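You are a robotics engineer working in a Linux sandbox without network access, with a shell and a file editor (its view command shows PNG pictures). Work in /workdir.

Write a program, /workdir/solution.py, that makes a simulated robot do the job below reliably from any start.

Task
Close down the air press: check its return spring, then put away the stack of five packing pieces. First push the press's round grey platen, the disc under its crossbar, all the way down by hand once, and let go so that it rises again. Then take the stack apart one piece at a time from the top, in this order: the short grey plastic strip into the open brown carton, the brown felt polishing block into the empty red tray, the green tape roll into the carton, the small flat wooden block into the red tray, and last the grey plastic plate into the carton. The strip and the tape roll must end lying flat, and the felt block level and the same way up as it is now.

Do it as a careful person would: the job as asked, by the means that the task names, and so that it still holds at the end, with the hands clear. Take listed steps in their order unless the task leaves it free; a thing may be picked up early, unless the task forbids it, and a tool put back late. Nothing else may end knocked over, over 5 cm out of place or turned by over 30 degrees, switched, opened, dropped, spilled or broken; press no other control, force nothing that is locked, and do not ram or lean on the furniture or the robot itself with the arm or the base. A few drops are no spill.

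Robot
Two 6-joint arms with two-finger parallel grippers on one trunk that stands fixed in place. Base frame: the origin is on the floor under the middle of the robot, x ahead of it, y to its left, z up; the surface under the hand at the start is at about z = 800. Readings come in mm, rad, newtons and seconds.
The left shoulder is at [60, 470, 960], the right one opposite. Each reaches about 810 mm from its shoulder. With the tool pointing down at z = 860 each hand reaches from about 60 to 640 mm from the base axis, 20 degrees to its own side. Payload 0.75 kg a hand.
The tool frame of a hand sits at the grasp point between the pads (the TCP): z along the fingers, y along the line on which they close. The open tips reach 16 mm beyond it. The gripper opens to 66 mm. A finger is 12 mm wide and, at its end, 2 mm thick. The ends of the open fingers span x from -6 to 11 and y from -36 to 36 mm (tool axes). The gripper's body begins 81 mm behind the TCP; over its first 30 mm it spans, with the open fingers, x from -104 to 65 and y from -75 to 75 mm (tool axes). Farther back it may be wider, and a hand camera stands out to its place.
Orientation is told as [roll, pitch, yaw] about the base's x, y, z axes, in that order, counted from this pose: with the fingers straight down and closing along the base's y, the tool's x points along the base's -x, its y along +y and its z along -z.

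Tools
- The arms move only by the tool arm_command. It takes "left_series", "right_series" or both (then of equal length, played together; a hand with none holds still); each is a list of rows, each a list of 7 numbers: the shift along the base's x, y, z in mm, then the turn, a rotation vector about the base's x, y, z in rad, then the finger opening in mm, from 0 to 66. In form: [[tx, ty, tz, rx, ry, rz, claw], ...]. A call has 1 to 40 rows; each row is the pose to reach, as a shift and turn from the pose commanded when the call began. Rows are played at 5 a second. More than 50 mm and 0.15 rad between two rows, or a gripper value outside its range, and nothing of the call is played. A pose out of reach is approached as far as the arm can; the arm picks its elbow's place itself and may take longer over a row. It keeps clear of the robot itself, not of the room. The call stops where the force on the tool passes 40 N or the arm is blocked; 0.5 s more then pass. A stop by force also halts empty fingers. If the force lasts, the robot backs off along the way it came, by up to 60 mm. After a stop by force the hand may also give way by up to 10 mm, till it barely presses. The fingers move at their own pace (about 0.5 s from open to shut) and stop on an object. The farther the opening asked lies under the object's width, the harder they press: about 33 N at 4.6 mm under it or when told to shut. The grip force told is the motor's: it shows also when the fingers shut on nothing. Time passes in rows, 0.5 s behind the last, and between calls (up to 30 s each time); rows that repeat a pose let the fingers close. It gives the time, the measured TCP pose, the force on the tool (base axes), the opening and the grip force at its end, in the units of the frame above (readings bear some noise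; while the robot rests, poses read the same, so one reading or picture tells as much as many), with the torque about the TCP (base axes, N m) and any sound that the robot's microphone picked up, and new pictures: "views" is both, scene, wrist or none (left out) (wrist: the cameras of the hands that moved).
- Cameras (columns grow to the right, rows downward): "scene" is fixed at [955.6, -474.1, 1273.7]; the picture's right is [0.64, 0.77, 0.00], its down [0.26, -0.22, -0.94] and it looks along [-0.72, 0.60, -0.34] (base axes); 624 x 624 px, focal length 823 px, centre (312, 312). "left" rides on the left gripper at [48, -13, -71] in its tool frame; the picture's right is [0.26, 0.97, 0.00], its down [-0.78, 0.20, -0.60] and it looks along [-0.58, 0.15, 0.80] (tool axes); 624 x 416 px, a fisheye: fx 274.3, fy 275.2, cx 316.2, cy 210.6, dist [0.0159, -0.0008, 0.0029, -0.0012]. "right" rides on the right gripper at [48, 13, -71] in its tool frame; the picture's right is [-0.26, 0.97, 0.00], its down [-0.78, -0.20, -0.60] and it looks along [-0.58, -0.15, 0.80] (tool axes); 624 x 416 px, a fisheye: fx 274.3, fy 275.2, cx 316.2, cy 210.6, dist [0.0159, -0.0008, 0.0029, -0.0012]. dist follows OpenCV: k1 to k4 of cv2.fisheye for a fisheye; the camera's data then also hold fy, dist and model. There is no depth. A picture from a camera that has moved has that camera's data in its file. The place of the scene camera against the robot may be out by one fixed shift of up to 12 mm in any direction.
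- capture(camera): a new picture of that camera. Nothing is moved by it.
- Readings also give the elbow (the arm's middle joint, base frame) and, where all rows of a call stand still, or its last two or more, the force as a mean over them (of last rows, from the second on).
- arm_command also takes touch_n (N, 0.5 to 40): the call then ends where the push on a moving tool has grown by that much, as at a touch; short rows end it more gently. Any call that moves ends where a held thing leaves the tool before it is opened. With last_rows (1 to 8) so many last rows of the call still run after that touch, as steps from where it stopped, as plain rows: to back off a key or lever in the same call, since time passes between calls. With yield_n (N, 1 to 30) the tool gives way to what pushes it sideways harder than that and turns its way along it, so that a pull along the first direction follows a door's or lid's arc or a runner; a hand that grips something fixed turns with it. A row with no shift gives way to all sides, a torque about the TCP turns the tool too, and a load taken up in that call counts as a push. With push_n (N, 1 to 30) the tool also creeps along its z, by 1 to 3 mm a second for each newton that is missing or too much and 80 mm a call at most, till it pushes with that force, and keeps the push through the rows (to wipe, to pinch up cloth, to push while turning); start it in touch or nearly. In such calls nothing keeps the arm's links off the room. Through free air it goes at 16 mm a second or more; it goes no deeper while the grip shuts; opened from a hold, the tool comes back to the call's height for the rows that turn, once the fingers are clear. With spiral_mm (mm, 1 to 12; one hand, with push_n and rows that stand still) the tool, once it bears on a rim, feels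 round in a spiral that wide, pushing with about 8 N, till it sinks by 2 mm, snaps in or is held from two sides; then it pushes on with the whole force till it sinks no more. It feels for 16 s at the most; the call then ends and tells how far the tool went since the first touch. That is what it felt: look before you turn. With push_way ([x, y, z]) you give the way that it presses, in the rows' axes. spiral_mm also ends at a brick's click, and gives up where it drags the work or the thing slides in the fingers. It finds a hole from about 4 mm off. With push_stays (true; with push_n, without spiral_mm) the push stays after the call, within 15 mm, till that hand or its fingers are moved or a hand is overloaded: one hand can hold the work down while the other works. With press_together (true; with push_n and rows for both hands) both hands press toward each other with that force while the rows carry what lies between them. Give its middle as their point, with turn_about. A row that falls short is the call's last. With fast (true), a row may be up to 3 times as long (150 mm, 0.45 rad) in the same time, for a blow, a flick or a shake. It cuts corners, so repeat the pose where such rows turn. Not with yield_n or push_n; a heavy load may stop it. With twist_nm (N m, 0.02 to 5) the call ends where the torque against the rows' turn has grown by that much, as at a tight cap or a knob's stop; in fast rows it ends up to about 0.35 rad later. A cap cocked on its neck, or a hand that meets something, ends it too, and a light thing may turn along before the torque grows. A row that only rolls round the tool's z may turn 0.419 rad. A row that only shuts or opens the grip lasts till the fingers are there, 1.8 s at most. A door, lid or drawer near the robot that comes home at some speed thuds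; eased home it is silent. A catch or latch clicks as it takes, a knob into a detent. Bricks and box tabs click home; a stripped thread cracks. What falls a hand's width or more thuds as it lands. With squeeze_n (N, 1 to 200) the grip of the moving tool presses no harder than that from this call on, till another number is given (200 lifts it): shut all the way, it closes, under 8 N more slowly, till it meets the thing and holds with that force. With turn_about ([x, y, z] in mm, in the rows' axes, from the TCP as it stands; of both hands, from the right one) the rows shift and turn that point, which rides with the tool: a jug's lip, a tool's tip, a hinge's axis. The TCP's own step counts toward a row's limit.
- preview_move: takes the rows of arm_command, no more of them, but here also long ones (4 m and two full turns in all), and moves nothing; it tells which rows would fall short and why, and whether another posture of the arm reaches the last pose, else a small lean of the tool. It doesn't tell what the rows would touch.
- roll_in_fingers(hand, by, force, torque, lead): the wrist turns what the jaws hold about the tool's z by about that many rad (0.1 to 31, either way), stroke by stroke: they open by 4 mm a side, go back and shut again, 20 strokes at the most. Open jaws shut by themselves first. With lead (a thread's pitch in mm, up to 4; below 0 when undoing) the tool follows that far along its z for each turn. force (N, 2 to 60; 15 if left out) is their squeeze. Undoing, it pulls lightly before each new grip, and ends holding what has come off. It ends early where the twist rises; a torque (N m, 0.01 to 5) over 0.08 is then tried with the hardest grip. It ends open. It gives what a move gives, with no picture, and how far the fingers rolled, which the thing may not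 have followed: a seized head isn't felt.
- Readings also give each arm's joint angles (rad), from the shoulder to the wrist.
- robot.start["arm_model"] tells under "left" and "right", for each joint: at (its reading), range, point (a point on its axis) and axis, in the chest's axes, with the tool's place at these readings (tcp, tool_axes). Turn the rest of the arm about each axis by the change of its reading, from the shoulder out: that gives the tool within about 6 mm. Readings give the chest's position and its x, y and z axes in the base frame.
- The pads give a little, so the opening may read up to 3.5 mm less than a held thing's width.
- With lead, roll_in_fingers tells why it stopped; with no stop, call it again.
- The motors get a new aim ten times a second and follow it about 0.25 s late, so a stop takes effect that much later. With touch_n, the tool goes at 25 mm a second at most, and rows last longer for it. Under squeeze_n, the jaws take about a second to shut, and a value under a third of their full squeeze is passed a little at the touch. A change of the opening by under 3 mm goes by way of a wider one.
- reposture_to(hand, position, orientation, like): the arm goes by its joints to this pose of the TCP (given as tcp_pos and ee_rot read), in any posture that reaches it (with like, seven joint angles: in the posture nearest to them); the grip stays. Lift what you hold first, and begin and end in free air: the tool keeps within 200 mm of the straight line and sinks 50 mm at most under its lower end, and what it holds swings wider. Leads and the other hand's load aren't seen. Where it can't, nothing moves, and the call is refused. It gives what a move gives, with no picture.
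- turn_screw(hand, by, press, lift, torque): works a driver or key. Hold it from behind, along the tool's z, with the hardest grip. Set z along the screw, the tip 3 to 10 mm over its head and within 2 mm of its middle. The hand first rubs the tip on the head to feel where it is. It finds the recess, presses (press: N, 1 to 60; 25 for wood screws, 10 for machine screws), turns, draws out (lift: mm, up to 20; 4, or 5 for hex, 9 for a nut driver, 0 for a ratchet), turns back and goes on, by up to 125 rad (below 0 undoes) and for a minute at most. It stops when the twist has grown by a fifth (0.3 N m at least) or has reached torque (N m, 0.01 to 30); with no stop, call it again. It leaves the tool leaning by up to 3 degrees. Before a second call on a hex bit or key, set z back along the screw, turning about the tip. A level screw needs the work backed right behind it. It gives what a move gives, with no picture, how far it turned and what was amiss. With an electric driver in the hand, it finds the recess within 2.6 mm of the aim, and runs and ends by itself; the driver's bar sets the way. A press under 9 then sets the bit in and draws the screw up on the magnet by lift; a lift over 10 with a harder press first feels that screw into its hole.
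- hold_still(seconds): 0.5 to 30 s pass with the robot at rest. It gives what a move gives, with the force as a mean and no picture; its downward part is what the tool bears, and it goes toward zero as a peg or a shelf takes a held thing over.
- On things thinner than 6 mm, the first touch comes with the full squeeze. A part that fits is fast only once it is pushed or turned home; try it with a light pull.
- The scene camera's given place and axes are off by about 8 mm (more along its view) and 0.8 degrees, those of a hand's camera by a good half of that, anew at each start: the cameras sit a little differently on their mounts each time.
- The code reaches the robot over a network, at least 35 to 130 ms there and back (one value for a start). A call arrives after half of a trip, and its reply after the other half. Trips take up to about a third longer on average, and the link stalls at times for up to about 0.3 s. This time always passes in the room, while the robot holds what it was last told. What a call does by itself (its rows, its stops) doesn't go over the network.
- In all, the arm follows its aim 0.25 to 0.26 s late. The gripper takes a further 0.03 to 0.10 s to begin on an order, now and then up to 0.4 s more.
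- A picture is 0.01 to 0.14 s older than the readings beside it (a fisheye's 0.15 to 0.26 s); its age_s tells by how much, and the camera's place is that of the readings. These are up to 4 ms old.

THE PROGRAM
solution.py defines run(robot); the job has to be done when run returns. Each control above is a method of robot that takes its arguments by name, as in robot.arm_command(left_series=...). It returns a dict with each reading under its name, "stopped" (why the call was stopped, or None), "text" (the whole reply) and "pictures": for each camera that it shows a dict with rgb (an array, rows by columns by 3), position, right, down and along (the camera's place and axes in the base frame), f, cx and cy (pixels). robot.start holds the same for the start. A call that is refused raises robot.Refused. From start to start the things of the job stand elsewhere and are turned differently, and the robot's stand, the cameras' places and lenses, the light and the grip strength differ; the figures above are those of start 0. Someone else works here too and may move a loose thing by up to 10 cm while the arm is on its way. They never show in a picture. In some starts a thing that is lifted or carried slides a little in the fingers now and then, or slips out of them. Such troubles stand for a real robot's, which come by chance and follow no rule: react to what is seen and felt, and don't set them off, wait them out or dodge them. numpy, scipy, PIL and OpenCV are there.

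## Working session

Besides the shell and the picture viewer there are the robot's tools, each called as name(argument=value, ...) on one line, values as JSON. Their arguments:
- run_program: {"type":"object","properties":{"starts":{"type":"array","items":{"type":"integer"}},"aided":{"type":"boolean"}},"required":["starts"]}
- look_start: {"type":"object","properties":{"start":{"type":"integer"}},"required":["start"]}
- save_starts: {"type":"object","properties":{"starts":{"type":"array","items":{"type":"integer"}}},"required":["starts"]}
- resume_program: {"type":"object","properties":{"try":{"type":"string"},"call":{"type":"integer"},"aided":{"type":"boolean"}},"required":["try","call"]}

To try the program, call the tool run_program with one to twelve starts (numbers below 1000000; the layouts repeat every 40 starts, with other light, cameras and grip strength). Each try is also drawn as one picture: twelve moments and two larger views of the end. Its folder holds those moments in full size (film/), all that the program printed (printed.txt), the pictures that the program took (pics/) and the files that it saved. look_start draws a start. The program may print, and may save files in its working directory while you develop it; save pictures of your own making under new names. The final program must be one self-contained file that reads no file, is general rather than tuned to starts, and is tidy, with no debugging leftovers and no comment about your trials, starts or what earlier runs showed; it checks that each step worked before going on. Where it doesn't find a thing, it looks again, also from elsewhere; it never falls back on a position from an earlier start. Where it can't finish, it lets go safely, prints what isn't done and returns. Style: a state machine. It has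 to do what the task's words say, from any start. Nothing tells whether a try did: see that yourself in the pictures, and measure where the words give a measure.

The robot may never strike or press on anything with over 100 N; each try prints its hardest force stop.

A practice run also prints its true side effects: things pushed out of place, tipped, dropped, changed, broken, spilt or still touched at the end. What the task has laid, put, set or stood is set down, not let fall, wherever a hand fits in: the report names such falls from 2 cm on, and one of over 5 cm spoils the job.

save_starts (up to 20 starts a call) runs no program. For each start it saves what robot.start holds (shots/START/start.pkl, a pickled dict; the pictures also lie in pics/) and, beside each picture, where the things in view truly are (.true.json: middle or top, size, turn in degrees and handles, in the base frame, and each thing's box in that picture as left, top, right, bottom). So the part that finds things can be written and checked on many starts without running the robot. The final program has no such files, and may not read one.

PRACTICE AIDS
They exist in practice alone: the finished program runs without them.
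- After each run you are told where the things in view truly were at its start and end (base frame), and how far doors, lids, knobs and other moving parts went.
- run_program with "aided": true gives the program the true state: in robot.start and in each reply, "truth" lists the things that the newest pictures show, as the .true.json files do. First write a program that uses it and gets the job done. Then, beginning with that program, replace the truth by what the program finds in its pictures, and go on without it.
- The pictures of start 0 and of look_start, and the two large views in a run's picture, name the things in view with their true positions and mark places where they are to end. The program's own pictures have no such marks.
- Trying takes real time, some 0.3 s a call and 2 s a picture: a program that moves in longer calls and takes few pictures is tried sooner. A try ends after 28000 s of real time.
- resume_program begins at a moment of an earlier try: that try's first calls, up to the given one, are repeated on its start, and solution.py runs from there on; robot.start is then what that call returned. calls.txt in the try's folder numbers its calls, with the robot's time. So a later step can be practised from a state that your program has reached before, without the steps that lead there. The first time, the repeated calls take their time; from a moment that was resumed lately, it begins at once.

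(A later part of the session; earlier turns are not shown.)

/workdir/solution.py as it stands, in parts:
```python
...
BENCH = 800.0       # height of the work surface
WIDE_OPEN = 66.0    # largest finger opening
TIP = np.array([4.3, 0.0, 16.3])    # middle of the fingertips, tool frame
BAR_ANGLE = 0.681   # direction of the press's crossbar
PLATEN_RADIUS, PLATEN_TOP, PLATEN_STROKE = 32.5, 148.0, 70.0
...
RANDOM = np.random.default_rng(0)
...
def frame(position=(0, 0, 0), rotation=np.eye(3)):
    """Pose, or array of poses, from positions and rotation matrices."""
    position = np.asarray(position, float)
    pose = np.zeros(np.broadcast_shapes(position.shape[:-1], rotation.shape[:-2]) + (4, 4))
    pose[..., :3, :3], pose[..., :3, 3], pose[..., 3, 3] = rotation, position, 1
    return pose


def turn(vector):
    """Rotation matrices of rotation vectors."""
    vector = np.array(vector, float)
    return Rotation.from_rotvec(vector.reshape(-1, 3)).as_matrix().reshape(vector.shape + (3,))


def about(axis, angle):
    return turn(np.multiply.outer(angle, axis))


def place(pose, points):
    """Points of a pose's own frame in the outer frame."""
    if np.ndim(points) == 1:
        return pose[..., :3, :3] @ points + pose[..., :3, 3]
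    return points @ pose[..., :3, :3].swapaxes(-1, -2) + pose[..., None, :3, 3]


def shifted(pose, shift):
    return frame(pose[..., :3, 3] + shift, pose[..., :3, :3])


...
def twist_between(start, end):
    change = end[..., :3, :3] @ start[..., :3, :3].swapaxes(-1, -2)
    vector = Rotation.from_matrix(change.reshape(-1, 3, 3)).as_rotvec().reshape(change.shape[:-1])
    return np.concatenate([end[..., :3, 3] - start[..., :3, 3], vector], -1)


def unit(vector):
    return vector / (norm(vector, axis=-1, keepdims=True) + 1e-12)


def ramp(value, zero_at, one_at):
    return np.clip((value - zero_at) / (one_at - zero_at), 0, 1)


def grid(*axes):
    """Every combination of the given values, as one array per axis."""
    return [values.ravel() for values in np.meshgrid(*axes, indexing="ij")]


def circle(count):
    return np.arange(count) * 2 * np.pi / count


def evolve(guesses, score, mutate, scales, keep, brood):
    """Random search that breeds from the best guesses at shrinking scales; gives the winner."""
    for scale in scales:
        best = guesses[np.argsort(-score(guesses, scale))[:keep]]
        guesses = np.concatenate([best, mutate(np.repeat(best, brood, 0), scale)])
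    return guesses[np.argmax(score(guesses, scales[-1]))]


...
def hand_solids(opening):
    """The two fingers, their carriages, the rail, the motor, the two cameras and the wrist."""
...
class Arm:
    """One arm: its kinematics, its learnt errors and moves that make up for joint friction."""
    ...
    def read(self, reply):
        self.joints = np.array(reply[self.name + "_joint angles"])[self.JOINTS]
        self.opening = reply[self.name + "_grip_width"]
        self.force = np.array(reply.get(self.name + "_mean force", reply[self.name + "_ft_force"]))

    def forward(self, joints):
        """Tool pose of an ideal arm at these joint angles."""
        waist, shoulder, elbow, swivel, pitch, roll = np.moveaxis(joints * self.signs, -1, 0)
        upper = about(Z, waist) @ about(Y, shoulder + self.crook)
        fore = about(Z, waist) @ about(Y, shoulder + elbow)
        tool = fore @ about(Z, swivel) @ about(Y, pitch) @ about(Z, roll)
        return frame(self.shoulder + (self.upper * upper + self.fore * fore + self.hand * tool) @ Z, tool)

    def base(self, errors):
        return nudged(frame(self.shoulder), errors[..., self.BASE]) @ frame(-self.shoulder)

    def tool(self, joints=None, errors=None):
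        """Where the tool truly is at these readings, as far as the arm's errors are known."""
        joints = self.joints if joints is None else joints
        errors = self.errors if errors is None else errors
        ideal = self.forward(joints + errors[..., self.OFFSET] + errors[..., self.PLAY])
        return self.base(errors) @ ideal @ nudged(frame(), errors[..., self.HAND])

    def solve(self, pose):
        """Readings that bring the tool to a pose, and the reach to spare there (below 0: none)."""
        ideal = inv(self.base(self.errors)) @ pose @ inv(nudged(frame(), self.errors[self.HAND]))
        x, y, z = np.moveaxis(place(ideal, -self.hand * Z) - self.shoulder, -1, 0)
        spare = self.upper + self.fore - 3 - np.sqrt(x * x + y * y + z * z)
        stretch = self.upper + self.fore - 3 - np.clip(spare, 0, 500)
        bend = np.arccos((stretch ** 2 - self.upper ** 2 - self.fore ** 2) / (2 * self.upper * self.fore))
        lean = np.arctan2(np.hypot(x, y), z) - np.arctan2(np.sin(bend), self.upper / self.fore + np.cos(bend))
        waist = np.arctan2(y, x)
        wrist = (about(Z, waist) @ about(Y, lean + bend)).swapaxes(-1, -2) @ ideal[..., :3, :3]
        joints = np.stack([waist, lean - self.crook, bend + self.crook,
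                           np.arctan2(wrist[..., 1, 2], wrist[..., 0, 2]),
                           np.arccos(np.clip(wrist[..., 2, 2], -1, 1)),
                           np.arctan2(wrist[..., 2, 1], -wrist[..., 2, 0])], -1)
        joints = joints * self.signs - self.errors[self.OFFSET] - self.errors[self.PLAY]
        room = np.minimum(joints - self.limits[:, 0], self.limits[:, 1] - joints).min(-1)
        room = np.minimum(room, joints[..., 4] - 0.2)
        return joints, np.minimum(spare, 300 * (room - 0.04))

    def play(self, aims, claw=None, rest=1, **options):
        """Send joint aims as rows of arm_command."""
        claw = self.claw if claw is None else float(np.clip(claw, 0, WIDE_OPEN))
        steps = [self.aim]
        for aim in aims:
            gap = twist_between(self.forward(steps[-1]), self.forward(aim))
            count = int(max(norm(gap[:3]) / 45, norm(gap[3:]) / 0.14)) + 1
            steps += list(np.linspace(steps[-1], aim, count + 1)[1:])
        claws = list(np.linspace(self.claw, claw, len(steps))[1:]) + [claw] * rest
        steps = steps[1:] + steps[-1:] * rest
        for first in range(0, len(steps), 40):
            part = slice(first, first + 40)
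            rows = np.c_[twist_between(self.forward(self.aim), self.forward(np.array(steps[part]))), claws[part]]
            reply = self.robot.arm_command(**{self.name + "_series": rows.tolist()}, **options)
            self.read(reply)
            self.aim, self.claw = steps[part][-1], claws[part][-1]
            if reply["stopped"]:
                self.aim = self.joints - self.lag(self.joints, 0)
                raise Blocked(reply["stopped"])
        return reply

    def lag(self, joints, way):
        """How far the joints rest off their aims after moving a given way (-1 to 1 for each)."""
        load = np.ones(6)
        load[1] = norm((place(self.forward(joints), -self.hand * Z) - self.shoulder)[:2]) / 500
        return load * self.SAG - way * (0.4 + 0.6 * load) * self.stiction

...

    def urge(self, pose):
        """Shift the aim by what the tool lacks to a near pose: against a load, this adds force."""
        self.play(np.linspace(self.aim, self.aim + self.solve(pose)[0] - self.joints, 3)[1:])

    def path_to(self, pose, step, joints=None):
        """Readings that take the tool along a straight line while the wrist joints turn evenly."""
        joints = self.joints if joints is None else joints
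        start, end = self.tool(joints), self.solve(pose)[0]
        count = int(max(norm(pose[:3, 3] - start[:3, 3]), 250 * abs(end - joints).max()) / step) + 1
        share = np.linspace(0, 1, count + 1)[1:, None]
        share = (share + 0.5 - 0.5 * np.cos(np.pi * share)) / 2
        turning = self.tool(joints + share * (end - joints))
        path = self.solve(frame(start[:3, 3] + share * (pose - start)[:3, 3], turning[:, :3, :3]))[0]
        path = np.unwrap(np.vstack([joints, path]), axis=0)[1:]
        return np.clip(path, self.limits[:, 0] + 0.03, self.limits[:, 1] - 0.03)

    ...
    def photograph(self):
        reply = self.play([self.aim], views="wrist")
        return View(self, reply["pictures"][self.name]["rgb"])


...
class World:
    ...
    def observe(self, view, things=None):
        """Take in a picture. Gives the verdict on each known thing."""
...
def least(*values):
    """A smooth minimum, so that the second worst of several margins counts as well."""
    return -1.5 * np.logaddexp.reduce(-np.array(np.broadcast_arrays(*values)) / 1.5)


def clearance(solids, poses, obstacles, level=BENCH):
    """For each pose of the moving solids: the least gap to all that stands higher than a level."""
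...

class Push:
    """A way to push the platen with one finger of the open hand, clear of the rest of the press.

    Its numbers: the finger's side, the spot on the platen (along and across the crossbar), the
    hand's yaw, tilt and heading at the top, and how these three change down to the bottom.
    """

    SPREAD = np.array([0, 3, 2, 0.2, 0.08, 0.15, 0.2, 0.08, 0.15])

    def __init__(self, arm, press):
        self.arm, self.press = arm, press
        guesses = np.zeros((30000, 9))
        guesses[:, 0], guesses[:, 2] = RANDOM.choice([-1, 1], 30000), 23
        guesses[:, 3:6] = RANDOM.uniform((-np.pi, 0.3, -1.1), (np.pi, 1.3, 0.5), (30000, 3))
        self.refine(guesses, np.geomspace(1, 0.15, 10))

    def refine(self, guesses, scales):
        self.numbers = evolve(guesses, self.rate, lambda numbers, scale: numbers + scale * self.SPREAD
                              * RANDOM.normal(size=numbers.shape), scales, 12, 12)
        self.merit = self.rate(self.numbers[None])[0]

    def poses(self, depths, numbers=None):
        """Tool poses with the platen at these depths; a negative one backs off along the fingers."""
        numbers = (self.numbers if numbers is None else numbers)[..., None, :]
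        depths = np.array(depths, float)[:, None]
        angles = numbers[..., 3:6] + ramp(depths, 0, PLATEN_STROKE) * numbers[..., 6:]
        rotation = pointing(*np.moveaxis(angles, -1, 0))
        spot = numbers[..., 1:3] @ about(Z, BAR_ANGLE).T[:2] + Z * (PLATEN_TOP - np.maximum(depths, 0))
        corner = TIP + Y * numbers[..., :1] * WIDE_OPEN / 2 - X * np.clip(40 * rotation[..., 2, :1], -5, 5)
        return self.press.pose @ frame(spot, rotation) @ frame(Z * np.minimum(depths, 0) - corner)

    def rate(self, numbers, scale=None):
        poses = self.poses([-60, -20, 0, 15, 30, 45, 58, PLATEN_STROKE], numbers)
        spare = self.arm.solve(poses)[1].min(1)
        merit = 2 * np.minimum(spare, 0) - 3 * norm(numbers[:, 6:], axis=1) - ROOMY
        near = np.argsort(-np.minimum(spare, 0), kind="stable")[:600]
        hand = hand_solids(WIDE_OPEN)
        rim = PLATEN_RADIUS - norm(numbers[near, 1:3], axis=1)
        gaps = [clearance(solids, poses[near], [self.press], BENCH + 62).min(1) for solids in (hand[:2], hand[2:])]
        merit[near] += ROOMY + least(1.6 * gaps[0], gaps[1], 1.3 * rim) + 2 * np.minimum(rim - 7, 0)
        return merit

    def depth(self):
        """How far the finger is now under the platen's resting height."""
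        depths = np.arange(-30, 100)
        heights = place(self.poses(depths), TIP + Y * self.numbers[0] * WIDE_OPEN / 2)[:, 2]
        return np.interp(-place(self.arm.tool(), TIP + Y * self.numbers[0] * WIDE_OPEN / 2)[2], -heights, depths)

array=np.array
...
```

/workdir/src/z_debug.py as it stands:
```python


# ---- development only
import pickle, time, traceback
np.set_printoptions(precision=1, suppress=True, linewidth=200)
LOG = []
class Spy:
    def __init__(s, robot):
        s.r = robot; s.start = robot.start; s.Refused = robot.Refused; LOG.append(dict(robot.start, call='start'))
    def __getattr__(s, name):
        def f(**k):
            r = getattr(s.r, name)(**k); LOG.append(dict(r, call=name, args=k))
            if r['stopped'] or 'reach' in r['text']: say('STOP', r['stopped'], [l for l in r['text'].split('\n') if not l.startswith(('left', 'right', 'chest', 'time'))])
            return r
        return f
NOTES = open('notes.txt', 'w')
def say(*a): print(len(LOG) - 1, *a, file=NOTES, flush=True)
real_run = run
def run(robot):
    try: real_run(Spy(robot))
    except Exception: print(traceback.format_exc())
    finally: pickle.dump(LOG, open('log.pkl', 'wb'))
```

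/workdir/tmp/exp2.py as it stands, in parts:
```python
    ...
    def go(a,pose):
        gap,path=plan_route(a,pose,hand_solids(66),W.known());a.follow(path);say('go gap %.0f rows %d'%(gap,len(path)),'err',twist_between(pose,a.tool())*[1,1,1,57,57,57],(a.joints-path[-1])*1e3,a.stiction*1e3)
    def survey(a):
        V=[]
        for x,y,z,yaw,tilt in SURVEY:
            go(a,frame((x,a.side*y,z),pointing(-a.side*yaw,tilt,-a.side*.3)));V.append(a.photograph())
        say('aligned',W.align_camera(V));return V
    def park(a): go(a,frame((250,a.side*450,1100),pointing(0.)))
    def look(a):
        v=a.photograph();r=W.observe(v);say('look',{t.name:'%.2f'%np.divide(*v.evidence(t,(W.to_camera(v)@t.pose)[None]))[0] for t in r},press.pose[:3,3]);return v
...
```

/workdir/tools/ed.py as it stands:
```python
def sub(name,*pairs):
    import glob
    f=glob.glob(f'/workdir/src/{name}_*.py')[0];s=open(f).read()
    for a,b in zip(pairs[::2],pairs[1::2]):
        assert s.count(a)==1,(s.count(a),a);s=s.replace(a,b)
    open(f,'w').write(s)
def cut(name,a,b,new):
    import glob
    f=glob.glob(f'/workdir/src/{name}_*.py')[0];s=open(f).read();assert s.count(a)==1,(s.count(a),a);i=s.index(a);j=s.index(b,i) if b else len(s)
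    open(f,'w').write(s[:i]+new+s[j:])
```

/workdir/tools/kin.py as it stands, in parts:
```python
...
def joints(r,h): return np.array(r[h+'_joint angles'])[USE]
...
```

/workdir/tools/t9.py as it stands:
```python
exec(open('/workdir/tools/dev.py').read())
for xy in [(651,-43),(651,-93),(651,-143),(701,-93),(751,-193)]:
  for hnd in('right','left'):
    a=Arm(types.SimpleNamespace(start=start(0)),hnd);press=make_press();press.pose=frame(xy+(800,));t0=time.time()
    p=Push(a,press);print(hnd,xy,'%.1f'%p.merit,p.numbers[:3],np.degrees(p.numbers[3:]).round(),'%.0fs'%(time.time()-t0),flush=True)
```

```bash
cd /workdir && cat runs/010_start9/notes.txt
```

```text
0 q [1009  274 1251    3 1627 1009] [ 291.8 -100.8 1046.7] Fr,t,p [-20.   -1.1   4.1] |20|
2 q [1154  559  588 -750  899 1304] [ 417.9   75.  1252.9] Fr,t,p [-31.9  -0.5   4.4] |32|
3 3 q [1152  581  543 -740  908 1285] [ 419.7   76.8 1255.9] Fr,t,p [-34.8  -0.9   3.3] |35| [ 0.6 -0.3  0.3] 12.1
4 2 q [1152  606  496 -730  927 1264] [ 420.9   78.6 1256.1] Fr,t,p [-32.9  -0.5   4.4] |33| [ 0.4 -0.4  0.2] 13.3
5 -1 q [1152  604  497 -730  927 1265] [ 420.7   78.2 1257. ] Fr,t,p [4.5 0.3 0.9] |5| [ 0.5 -0.4  0.2] 14.5
6 2 q [1152  609  483 -726  932 1258] [ 420.6   78.2 1258.6] Fr,t,p [-32.3  -0.5   3.7] |33| [ 0.6 -0.4  0.2] 15.7
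7 1 q [1152  625  456 -717  941 1246] [ 421.    80.1 1257.5] Fr,t,p [-31.8  -0.6   3.2] |32| [ 0.5 -0.3  0.4] 16.9
8 1 q [1152  634  442 -716  946 1241] [ 421.7   80.9 1256.7] Fr,t,p [-32.5  -1.    3.1] |33| [ 0.4 -0.4  0.3] 18.1
9 -1 q [1152  634  440 -716  946 1241] [ 421.6   80.7 1257.6] Fr,t,p [-29.3  -0.8   3.6] |30| [ 0.5 -0.4  0.3] 19.3
10 2 q [1152  658  391 -703  965 1222] [ 422.    82.  1258.5] Fr,t,p [-28.5  -0.2   3.6] |29| [ 0.5 -0.3  0.3] 20.5
11 1 q [1152  677  349 -695  983 1204] [ 422.3   82.  1260.2] Fr,t,p [-24.2  -0.5   4.1] |25| [ 0.5 -0.4  0.2] 21.7
12 1 q [1152  716  272 -677 1012 1175] [ 422.6   83.6 1260.4] Fr,t,p [-14.   -1.1   3. ] |14| [ 0.5 -0.3  0.3] 22.9
13 -1 q [1152  717  291 -681 1007 1183] [ 423.9   85.9 1253. ] Fr,t,p [11.2  1.1 -1. ] |11| [-0.1  0.   0.2] 24.1
14 2 q [1152  717  293 -681 1007 1183] [ 423.9   86.1 1252.2] Fr,t,p [10.1  1.3 -1.3] |10| [-0.2  0.1  0.2] 25.3
15 1 q [1150  719  271 -679 1012 1176] [ 424.2   83.3 1259. ] Fr,t,p [-12.6  -1.6   3.3] |13| [ 0.4 -0.3  0.1] 26.5
16 -1 q [1150  733  239 -674 1026 1164] [ 424.2   82.7 1260.2] Fr,t,p [-6.4 -2.   3.8] |8| [ 0.4 -0.4  0.1] 27.7
17 STOP None []
17 2 q [1150  733  237 -674 1026 1164] [ 424.1   82.5 1261. ] Fr,t,p [-7.2 -1.4  2.8] |8| [ 0.6 -0.4  0.1] 28.9
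18 1 q [1150  737  236 -672 1026 1162] [ 424.4   83.7 1258.7] Fr,t,p [-6.5 -1.2  2.8] |7| [ 0.3 -0.3  0.2] 30.1
19 2 q [1150  735  236 -674 1026 1164] [ 424.3   83.  1260.2] Fr,t,p [-6.9 -1.9  3. ] |8| [ 0.5 -0.4  0.1] 31.3
20 2 q [1150  738  227 -660 1025 1150] [ 422.9   84.5 1260.8] Fr,t,p [-6.4 -0.7  3.9] |8| [ 0.5 -0.4  0.8] 32.5
21 STOP None []
21 4 q [1150  738  227 -660 1026 1150] [ 422.9   84.4 1260.6] Fr,t,p [-6.1 -0.6  3.6] |7| [ 0.4 -0.4  0.7] 33.3
22 -1 q [1150  744  286 -672 1005 1176] [ 427.    92.9 1236.8] Fr,t,p [15.4  0.9 -7.7] |17| [-1.3  0.7  0.6] 34.5
23 -2 q [1150  693  389 -693  965 1215] [ 426.2   91.2 1235.4] Fr,t,p [31.3  1.4 -6.4] |32| [-1.3  0.7  0.6] 35.9
24 -2 q [1150  661  452 -709  941 1243] [ 425.5   89.2 1234.9] Fr,t,p [35.3  1.  -6.7] |36| [-1.2  0.7  0.5] 37.1
25 -2 q [1150  637  501 -723  923 1264] [ 425.    87.5 1233.6] Fr,t,p [36.3 -0.  -6.4] |37| [-1.2  0.7  0.4] 38.2
26 -2 q [1150  618  539 -730  908 1278] [ 424.1   86.3 1232.6] Fr,t,p [37.2  1.4 -7.2] |38| [-1.2  0.7  0.5] 39.4
```

```bash
cd /workdir && python3 -c "
import pickle
L=pickle.load(open('runs/010_start9/log.pkl','rb'))
for i in (17,21): print([l for l in L[i]['text'].split('\n') if 'reach' in l])
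"
```

```text
['right hand out of reach, approached as far as the arm can: row 3 (row 3: the arm is stretched; short by 4.0 mm and 0.0 rad)']
['right hand out of reach, approached as far as the arm can: row 1 (row 1: the arm is stretched; short by 4.0 mm and 0.0 rad)']
```

```bash
cd /workdir && PYTHONPATH=tools python3 - <<'E'
from ed import *
cut('d','class Push:',None,'''class Push:
    """A way to push the platen with one finger of the open hand, clear of the rest of the press.

    The arm stays straight all the way: with the elbow bent, its friction reads as a force that,
    on top of the spring's, would trip the force stop. The numbers of a push are the finger's side,
    the spot on the platen (along and across the crossbar), the hand's swing about the line from
    the shoulder, its roll, and how these two change down to the bottom.
    """

    SPREAD = np.array([0, 3, 2, 0.15, 0.2, 0.15, 0.2])

    def __init__(self, arm, press):
        self.arm, self.press = arm, press
        guesses = np.stack(grid([-1, 1], [0], [23], np.arange(-1.6, 1.6, 0.15), circle(24) - np.pi, [0], [0]), 1)
        self.refine(guesses, np.geomspace(1, 0.15, 14))

    def refine(self, guesses, scales):
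        def mutate(numbers, scale):
            return numbers + scale * self.SPREAD * RANDOM.normal(size=numbers.shape)

        self.numbers = evolve(guesses, lambda numbers, _: self.rate(numbers), mutate, scales, 12, 12)
        self.merit = self.rate(self.numbers[None])[0]

    def poses(self, depths, numbers=None):
        """Tool poses with the platen pushed in by these depths; at negative ones, over it."""
        numbers = self.numbers if numbers is None else numbers
        side, along, across, swing, roll, more_swing, more_roll = numbers.T[..., None]
        arm, depths = self.arm, np.array(depths)
        spot = np.broadcast_arrays(along, across - 0.3 * depths.clip(max=0), PLATEN_TOP + 5 - depths)
        spot = place(self.press.pose, np.stack(spot, -1) @ about(Z, BAR_ANGLE).T)
        x, y, z = np.moveaxis(spot - place(arm.base(arm.errors), arm.shoulder), -1, 0)
        lever = self.fingertip(side) + arm.hand * Z + arm.errors[Arm.HAND][:3]
        span, length = np.sqrt(x * x + y * y + z * z), norm(lever, axis=-1)
        kink = (span ** 2 + length ** 2 - (arm.upper + arm.fore) ** 2) / (2 * span * length)
        share = ramp(depths, 0, PLATEN_STROKE)
        rotation = (about(Z, np.arctan2(y, x)) @ about(Y, np.arccos(z / span))
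                    @ about(Z, swing + share * more_swing) @ about(Y, np.arccos(kink.clip(-1, 1)))
                    @ about(Z, roll + share * more_roll) @ turn(np.cross(unit(lever), Z)))
        return frame(spot, rotation) @ frame(-self.fingertip(side))

    @staticmethod
    def fingertip(side):
        return TIP + np.multiply.outer(side, Y * WIDE_OPEN / 2)

    def rate(self, numbers):
        poses = self.poses([-35, -15, 0, 15, 30, 45, 58, PLATEN_STROKE], numbers)
        hand = hand_solids(WIDE_OPEN)
        fingers, body = (clearance(part, poses, [self.press], BENCH + 62).min(1) for part in (hand[:2], hand[2:]))
        rim = PLATEN_RADIUS - 2 - norm(numbers[:, 1:3], axis=1)
        shortfall = np.minimum(self.arm.solve(poses)[1].min(1) + 5, 0) + np.minimum(rim - 6, 0)
        return least(1.6 * fingers, body, 1.5 * rim) + 2 * shortfall - 3 * norm(numbers[:, 5:], axis=1)

    def depth(self):
        """How far the finger has the platen pushed in."""
        return PLATEN_TOP + 5 - place(inv(self.press.pose) @ self.arm.tool(), self.fingertip(self.numbers[0]))[2]

    def advance(self, step):
        """Urge the finger on by a step; gives how far it got."""
        before = self.depth()
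        self.arm.urge(self.poses([before + step])[0])
        return self.depth() - before
''')
sub('b','def solve(self, pose):','def solve(self, pose, elbow=None):',
'''        lean = np.arctan2(np.hypot''','''        if elbow is not None:
            bend = elbow + self.errors[self.OFFSET][2] + self.errors[self.PLAY][2] - self.crook
        lean = np.arctan2(np.hypot''',
'def play(self, aims, claw=None, rest=1, **options):\n        """Send joint aims as rows of arm_command."""','def play(self, aims, claw=None, rest=1, shift=0.0, **options):\n        """Send joint aims as rows of arm_command."""',
'''            rows = np.c_[twist_between(self.forward(self.aim), self.forward(np.array(steps[part]))), claws[part]]
''','''            poses = shifted(self.forward(np.array(steps[part])), shift)
            rows = np.c_[twist_between(self.forward(self.aim), poses), claws[part]]
''','''norm((place(self.forward(joints), -self.hand * Z) - self.shoulder)[:2]) / 500''','norm(self.reach(joints)[:2]) / 500',
'''    def base(self''','''    def reach(self, joints):
        """From the shoulder to the wrist."""
        return place(self.forward(joints), -self.hand * Z) - self.shoulder

    def base(self''')
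cut('b','    def urge','    def path_to','''    def urge(self, pose):
        """Keeping the arm straight, shift its aim by what it lacks to a pose: on a load, this adds force."""
        aim = self.aim + self.solve(pose, self.joints[2])[0] - self.joints
        aim = self.solve(self.tool(aim), self.crook)[0]
        bent = self.joints[2] - self.crook > 0.07 and self.aim[2] - self.crook < 0.01
        self.play(np.linspace(self.aim, aim, 3)[1:], shift=0.7 * bent * unit(self.reach(aim)))

''')
s=open('tmp/exp2.py').read()
i=s.index("    pushes=")
s=s[:i]+'''    K=[1,1,1,57,57,57,57]
    pushes=[Push(a,press) for a in arms];say([(p.merit,p.numbers*K) for p in pushes]);p=max(pushes,key=lambda p:p.merit)
    if p.arm is not a:
        park(a);a=p.arm
        for v in survey(a): W.observe(v)
    def info():
        u=unit(a.reach(a.joints));t=unit(np.cross(Z,u));d=p.depth()
        return 'depth %.1f'%d,'off',twist_between(p.poses([d])[0],a.tool())*[1,1,1,57,57,57],'bend %.3f'%(a.joints[2]-a.crook),'lag',((a.joints-a.aim)*1e3).round(),'F',np.array([u,t,np.cross(u,t)])@a.force,'|%.0f|'%norm(a.force)
    go(a,p.poses([-35])[0]@frame(-90*Z));look(a)
    p.refine(p.numbers[None],np.geomspace(.5,.1,12));say(p.merit,p.numbers*K)
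    def persist(f,*x):
        for i in range(6):
            try: return f(*x)
            except Blocked: say(*info())
    persist(a.move,p.poses([-35])[0]@frame(-8*Z),10);look(a)
    while p.depth()<-14: p.advance(6);say(*info())
    look(a);still=0;last=0
    for i in range(50):
        gain=persist(p.advance,6);say(*info());d2=p.depth()
        still=still+1 if gain<.8 else 0
        if d2-last>32: a.photograph();last=d2
        if still>=(3 if d2>20 else 16) or d2>80: break
    for i in range(40):
        if p.depth()<-28: break
        persist(p.advance,-10);say(*info())
    look(a);persist(a.move,p.poses([-35])[0]@frame(-90*Z),10);look(a)
'''
open('tmp/exp2.py','w').write(s)
E
python3 tools/t9.py; cat src/[a-y]_*.py tmp/exp2.py src/z_debug.py > solution.py
```

```text
right (651, -43) -1.8 [-1.  12.2 19.7] [-52.  78.   9.  -3.] 3s
left (651, -43) 7.4 [-1.   2.6 20.6] [ 45. -48. -19.  -3.] 2s
right (651, -93) 7.0 [-1.   7.3 22.1] [-55.  58.  10.  -1.] 3s
left (651, -93) -9.4 [ 1.  -5.3 24.6] [ 16. -15. -14. -20.] 2s
right (651, -143) 11.3 [ 1.   2.6 21.1] [ -54. -150.   15.   11.] 3s
left (651, -143) -127.8 [ 1.   6.8 15.7] [-38.   2.   0.  -0.] 2s
right (701, -93) -2.6 [-1.   4.1 24.2] [-37.  69.  -0.  -7.] 3s
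left (701, -93) -127.7 [ 1.  -0.7 14.6] [-64.  27.   0.   1.] 2s
right (751, -193) 4.1 [-1.   9.5 22.2] [-35.  49.  -0.   2.] 2s
left (751, -193) -246.8 [-1.  -3.2 24.9] [ 74. -37.  -0.   0.] 2s
```

run_program(starts=[3,9], aided=true)

```text
start 3: the program ran to its end; ended at 156 s after 99 calls; force stops 2, the hardest at 40 N; side effects: none; picture: runs/011_start3/film.png
truly, at the start (base frame, mm): press platen middle [701.0, -93.0, 946.0], slid to -0.0 (shut 0.0, open 70.0); short grey plastic strip middle [410.0, -80.0, 882.0], turned -90.0 degrees; coaster carton middle [466.0, 76.0, 822.0], turned -171.0 degrees; felt polishing block middle [410.0, -80.0, 858.0], turned -90.0 degrees; red parts tray middle [349.0, -269.0, 816.0], turned 163.0 degrees; insulating tape middle [410.0, -80.0, 832.0], turned -90.0 degrees; wooden packing piece middle [410.0, -80.0, 819.0], turned -90.0 degrees; grey plastic plate middle [410.0, -80.0, 807.0], turned -90.0 degrees; clamp pad middle [577.0, -184.0, 830.0], slid to -0.0 (shut 0.0, open 30.0); pine blank middle [622.0, 197.0, 834.0], turned -88.0 degrees
truly, at the end (base frame, mm): press platen middle [701.0, -93.0, 946.0], slid to -0.0 (shut 0.0, open 70.0); short grey plastic strip middle [410.0, -80.0, 882.0], turned -90.0 degrees; coaster carton middle [466.0, 76.0, 822.0], turned -171.0 degrees; felt polishing block middle [410.0, -80.0, 858.0], turned -90.0 degrees; red parts tray middle [349.0, -269.0, 816.0], turned 163.0 degrees; insulating tape middle [410.0, -80.0, 832.0], turned -90.0 degrees; wooden packing piece middle [410.0, -80.0, 819.0], turned -90.0 degrees; grey plastic plate middle [410.0, -80.0, 807.0], turned -90.0 degrees; grooved pine coaster middle [719.0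, -214.0, 864.0], turned -90.0 degrees; clamp pad middle [577.0, -184.0, 830.0], slid to -0.0 (shut 0.0, open 30.0); pine blank middle [622.0, 197.0, 834.0], turned -88.0 degrees; pine blank middle [621.0, 197.0, 822.0], turned -88.0 degrees; pine blank middle [622.0, 197.0, 810.0], turned -90.0 degrees; blue glue dauber middle [740.0, 195.0, 826.0], turned -80.0 degrees; transfer pusher middle [731.0, -319.0, 873.0], slid to -0.0 (shut 0.0, open 122.0); black suction head middle [703.0, -345.0, 885.0], turned -90.0 degrees
truly, parts that move: press platen slides from 0 (shut) to 70 (open) mm: -0 at the start, -0 to 59.8 on the way, -0 at the end; clamp pad slides from 0 (shut) to 30 (open) mm: -0 at the start, -0 to -0 on the way, -0 at the end; fittings drawer slides from 0 (shut) to 340 (open) mm: 0 at the start, 0 to 0 on the way, 0 at the end; transfer pusher slides from 0 (shut) to 122 (open) mm: -0 at the start, -0 to -0 on the way, -0 at the end

start 9: the program ran to its end; ended at 125 s after 68 calls; force stops 1, the hardest at 40 N; side effects: none; picture: runs/011_start9/film.png
truly, at the start (base frame, mm): press platen middle [651.0, -143.0, 946.0], slid to -0.0 (shut 0.0, open 70.0); short grey plastic strip middle [360.0, -130.0, 882.0], turned -90.0 degrees; coaster carton middle [349.0, 16.0, 822.0], turned -85.0 degrees; felt polishing block middle [360.0, -130.0, 858.0], turned -90.0 degrees; red parts tray middle [328.0, -265.0, 816.0], turned -174.0 degrees; insulating tape middle [360.0, -130.0, 832.0], turned -90.0 degrees; wooden packing piece middle [360.0, -130.0, 819.0], turned -90.0 degrees; grey plastic plate middle [360.0, -130.0, 807.0], turned -90.0 degrees; clamp pad middle [527.0, -234.0, 830.0], slid to -0.0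 (shut 0.0, open 30.0); work lamp button middle [454.0, -452.0, 1541.0], slid to -0.0 (shut 0.0, open 4.0); cork pad middle [565.0, 415.0, 811.0], turned -90.0 degrees; grooved pine coaster middle [555.0, 555.0, 806.0], turned -82.0 degrees; cork pad middle [566.0, 413.0, 808.0], turned -93.0 degrees; cork pad middle [565.0, 416.0, 805.0], turned -88.0 degrees; green cork tray middle [565.0, 415.0, 809.0], turned -90.0 degrees
truly, at the end (base frame, mm): press platen middle [651.0, -143.0, 946.0], slid to -0.0 (shut 0.0, open 70.0); short grey plastic strip middle [360.0, -130.0, 882.0], turned -90.0 degrees; coaster carton middle [349.0, 16.0, 822.0], turned -85.0 degrees; felt polishing block middle [360.0, -130.0, 858.0], turned -90.0 degrees; red parts tray middle [328.0, -265.0, 816.0], turned -174.0 degrees; insulating tape middle [360.0, -130.0, 832.0], turned -90.0 degrees; wooden packing piece middle [360.0, -130.0, 819.0], turned -90.0 degrees; grey plastic plate middle [360.0, -130.0, 807.0], turned -90.0 degrees; clamp pad middle [527.0, -234.0, 830.0], slid to -0.0 (shut 0.0, open 30.0); pine blank middle [572.0, 147.0, 834.0], turned -88.0 degrees; grooved pine coaster middle [669.0, -264.0, 864.0], turned -90.0 degrees; pine blank middle [571.0, 147.0, 822.0], turned -88.0 degrees; pine blank middle [572.0, 147.0, 810.0], turned -90.0 degrees; blue glue dauber middle [690.0, 145.0, 826.0], turned -80.0 degrees; blue parts box middle [570.0, 205.0, 822.0], turned -90.0 degrees; black suction head middle [653.0, -395.0, 885.0], turned -90.0 degrees
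truly, parts that move: press platen slides from 0 (shut) to 70 (open) mm: -0 at the start, -0 to 52.3 on the way, -0 at the end; clamp pad slides from 0 (shut) to 30 (open) mm: -0 at the start, -0 to -0 on the way, -0 at the end; work lamp button slides from 0 (shut) to 4 (open) mm: -0 at the start, -0 to -0 on the way, -0 at the end; tools drawer slides from 0 (shut) to 340 (open) mm: 0 at the start, 0 to 0 on the way, 0 at the end; fittings drawer slides from 0 (shut) to 340 (open) mm: 0 at the start, 0 to 0 on the way, 0 at the end; transfer pusher slides from 0 (shut) to 122 (open) mm: -0 at the start, -0 to -0 on the way, -0 at the end
```

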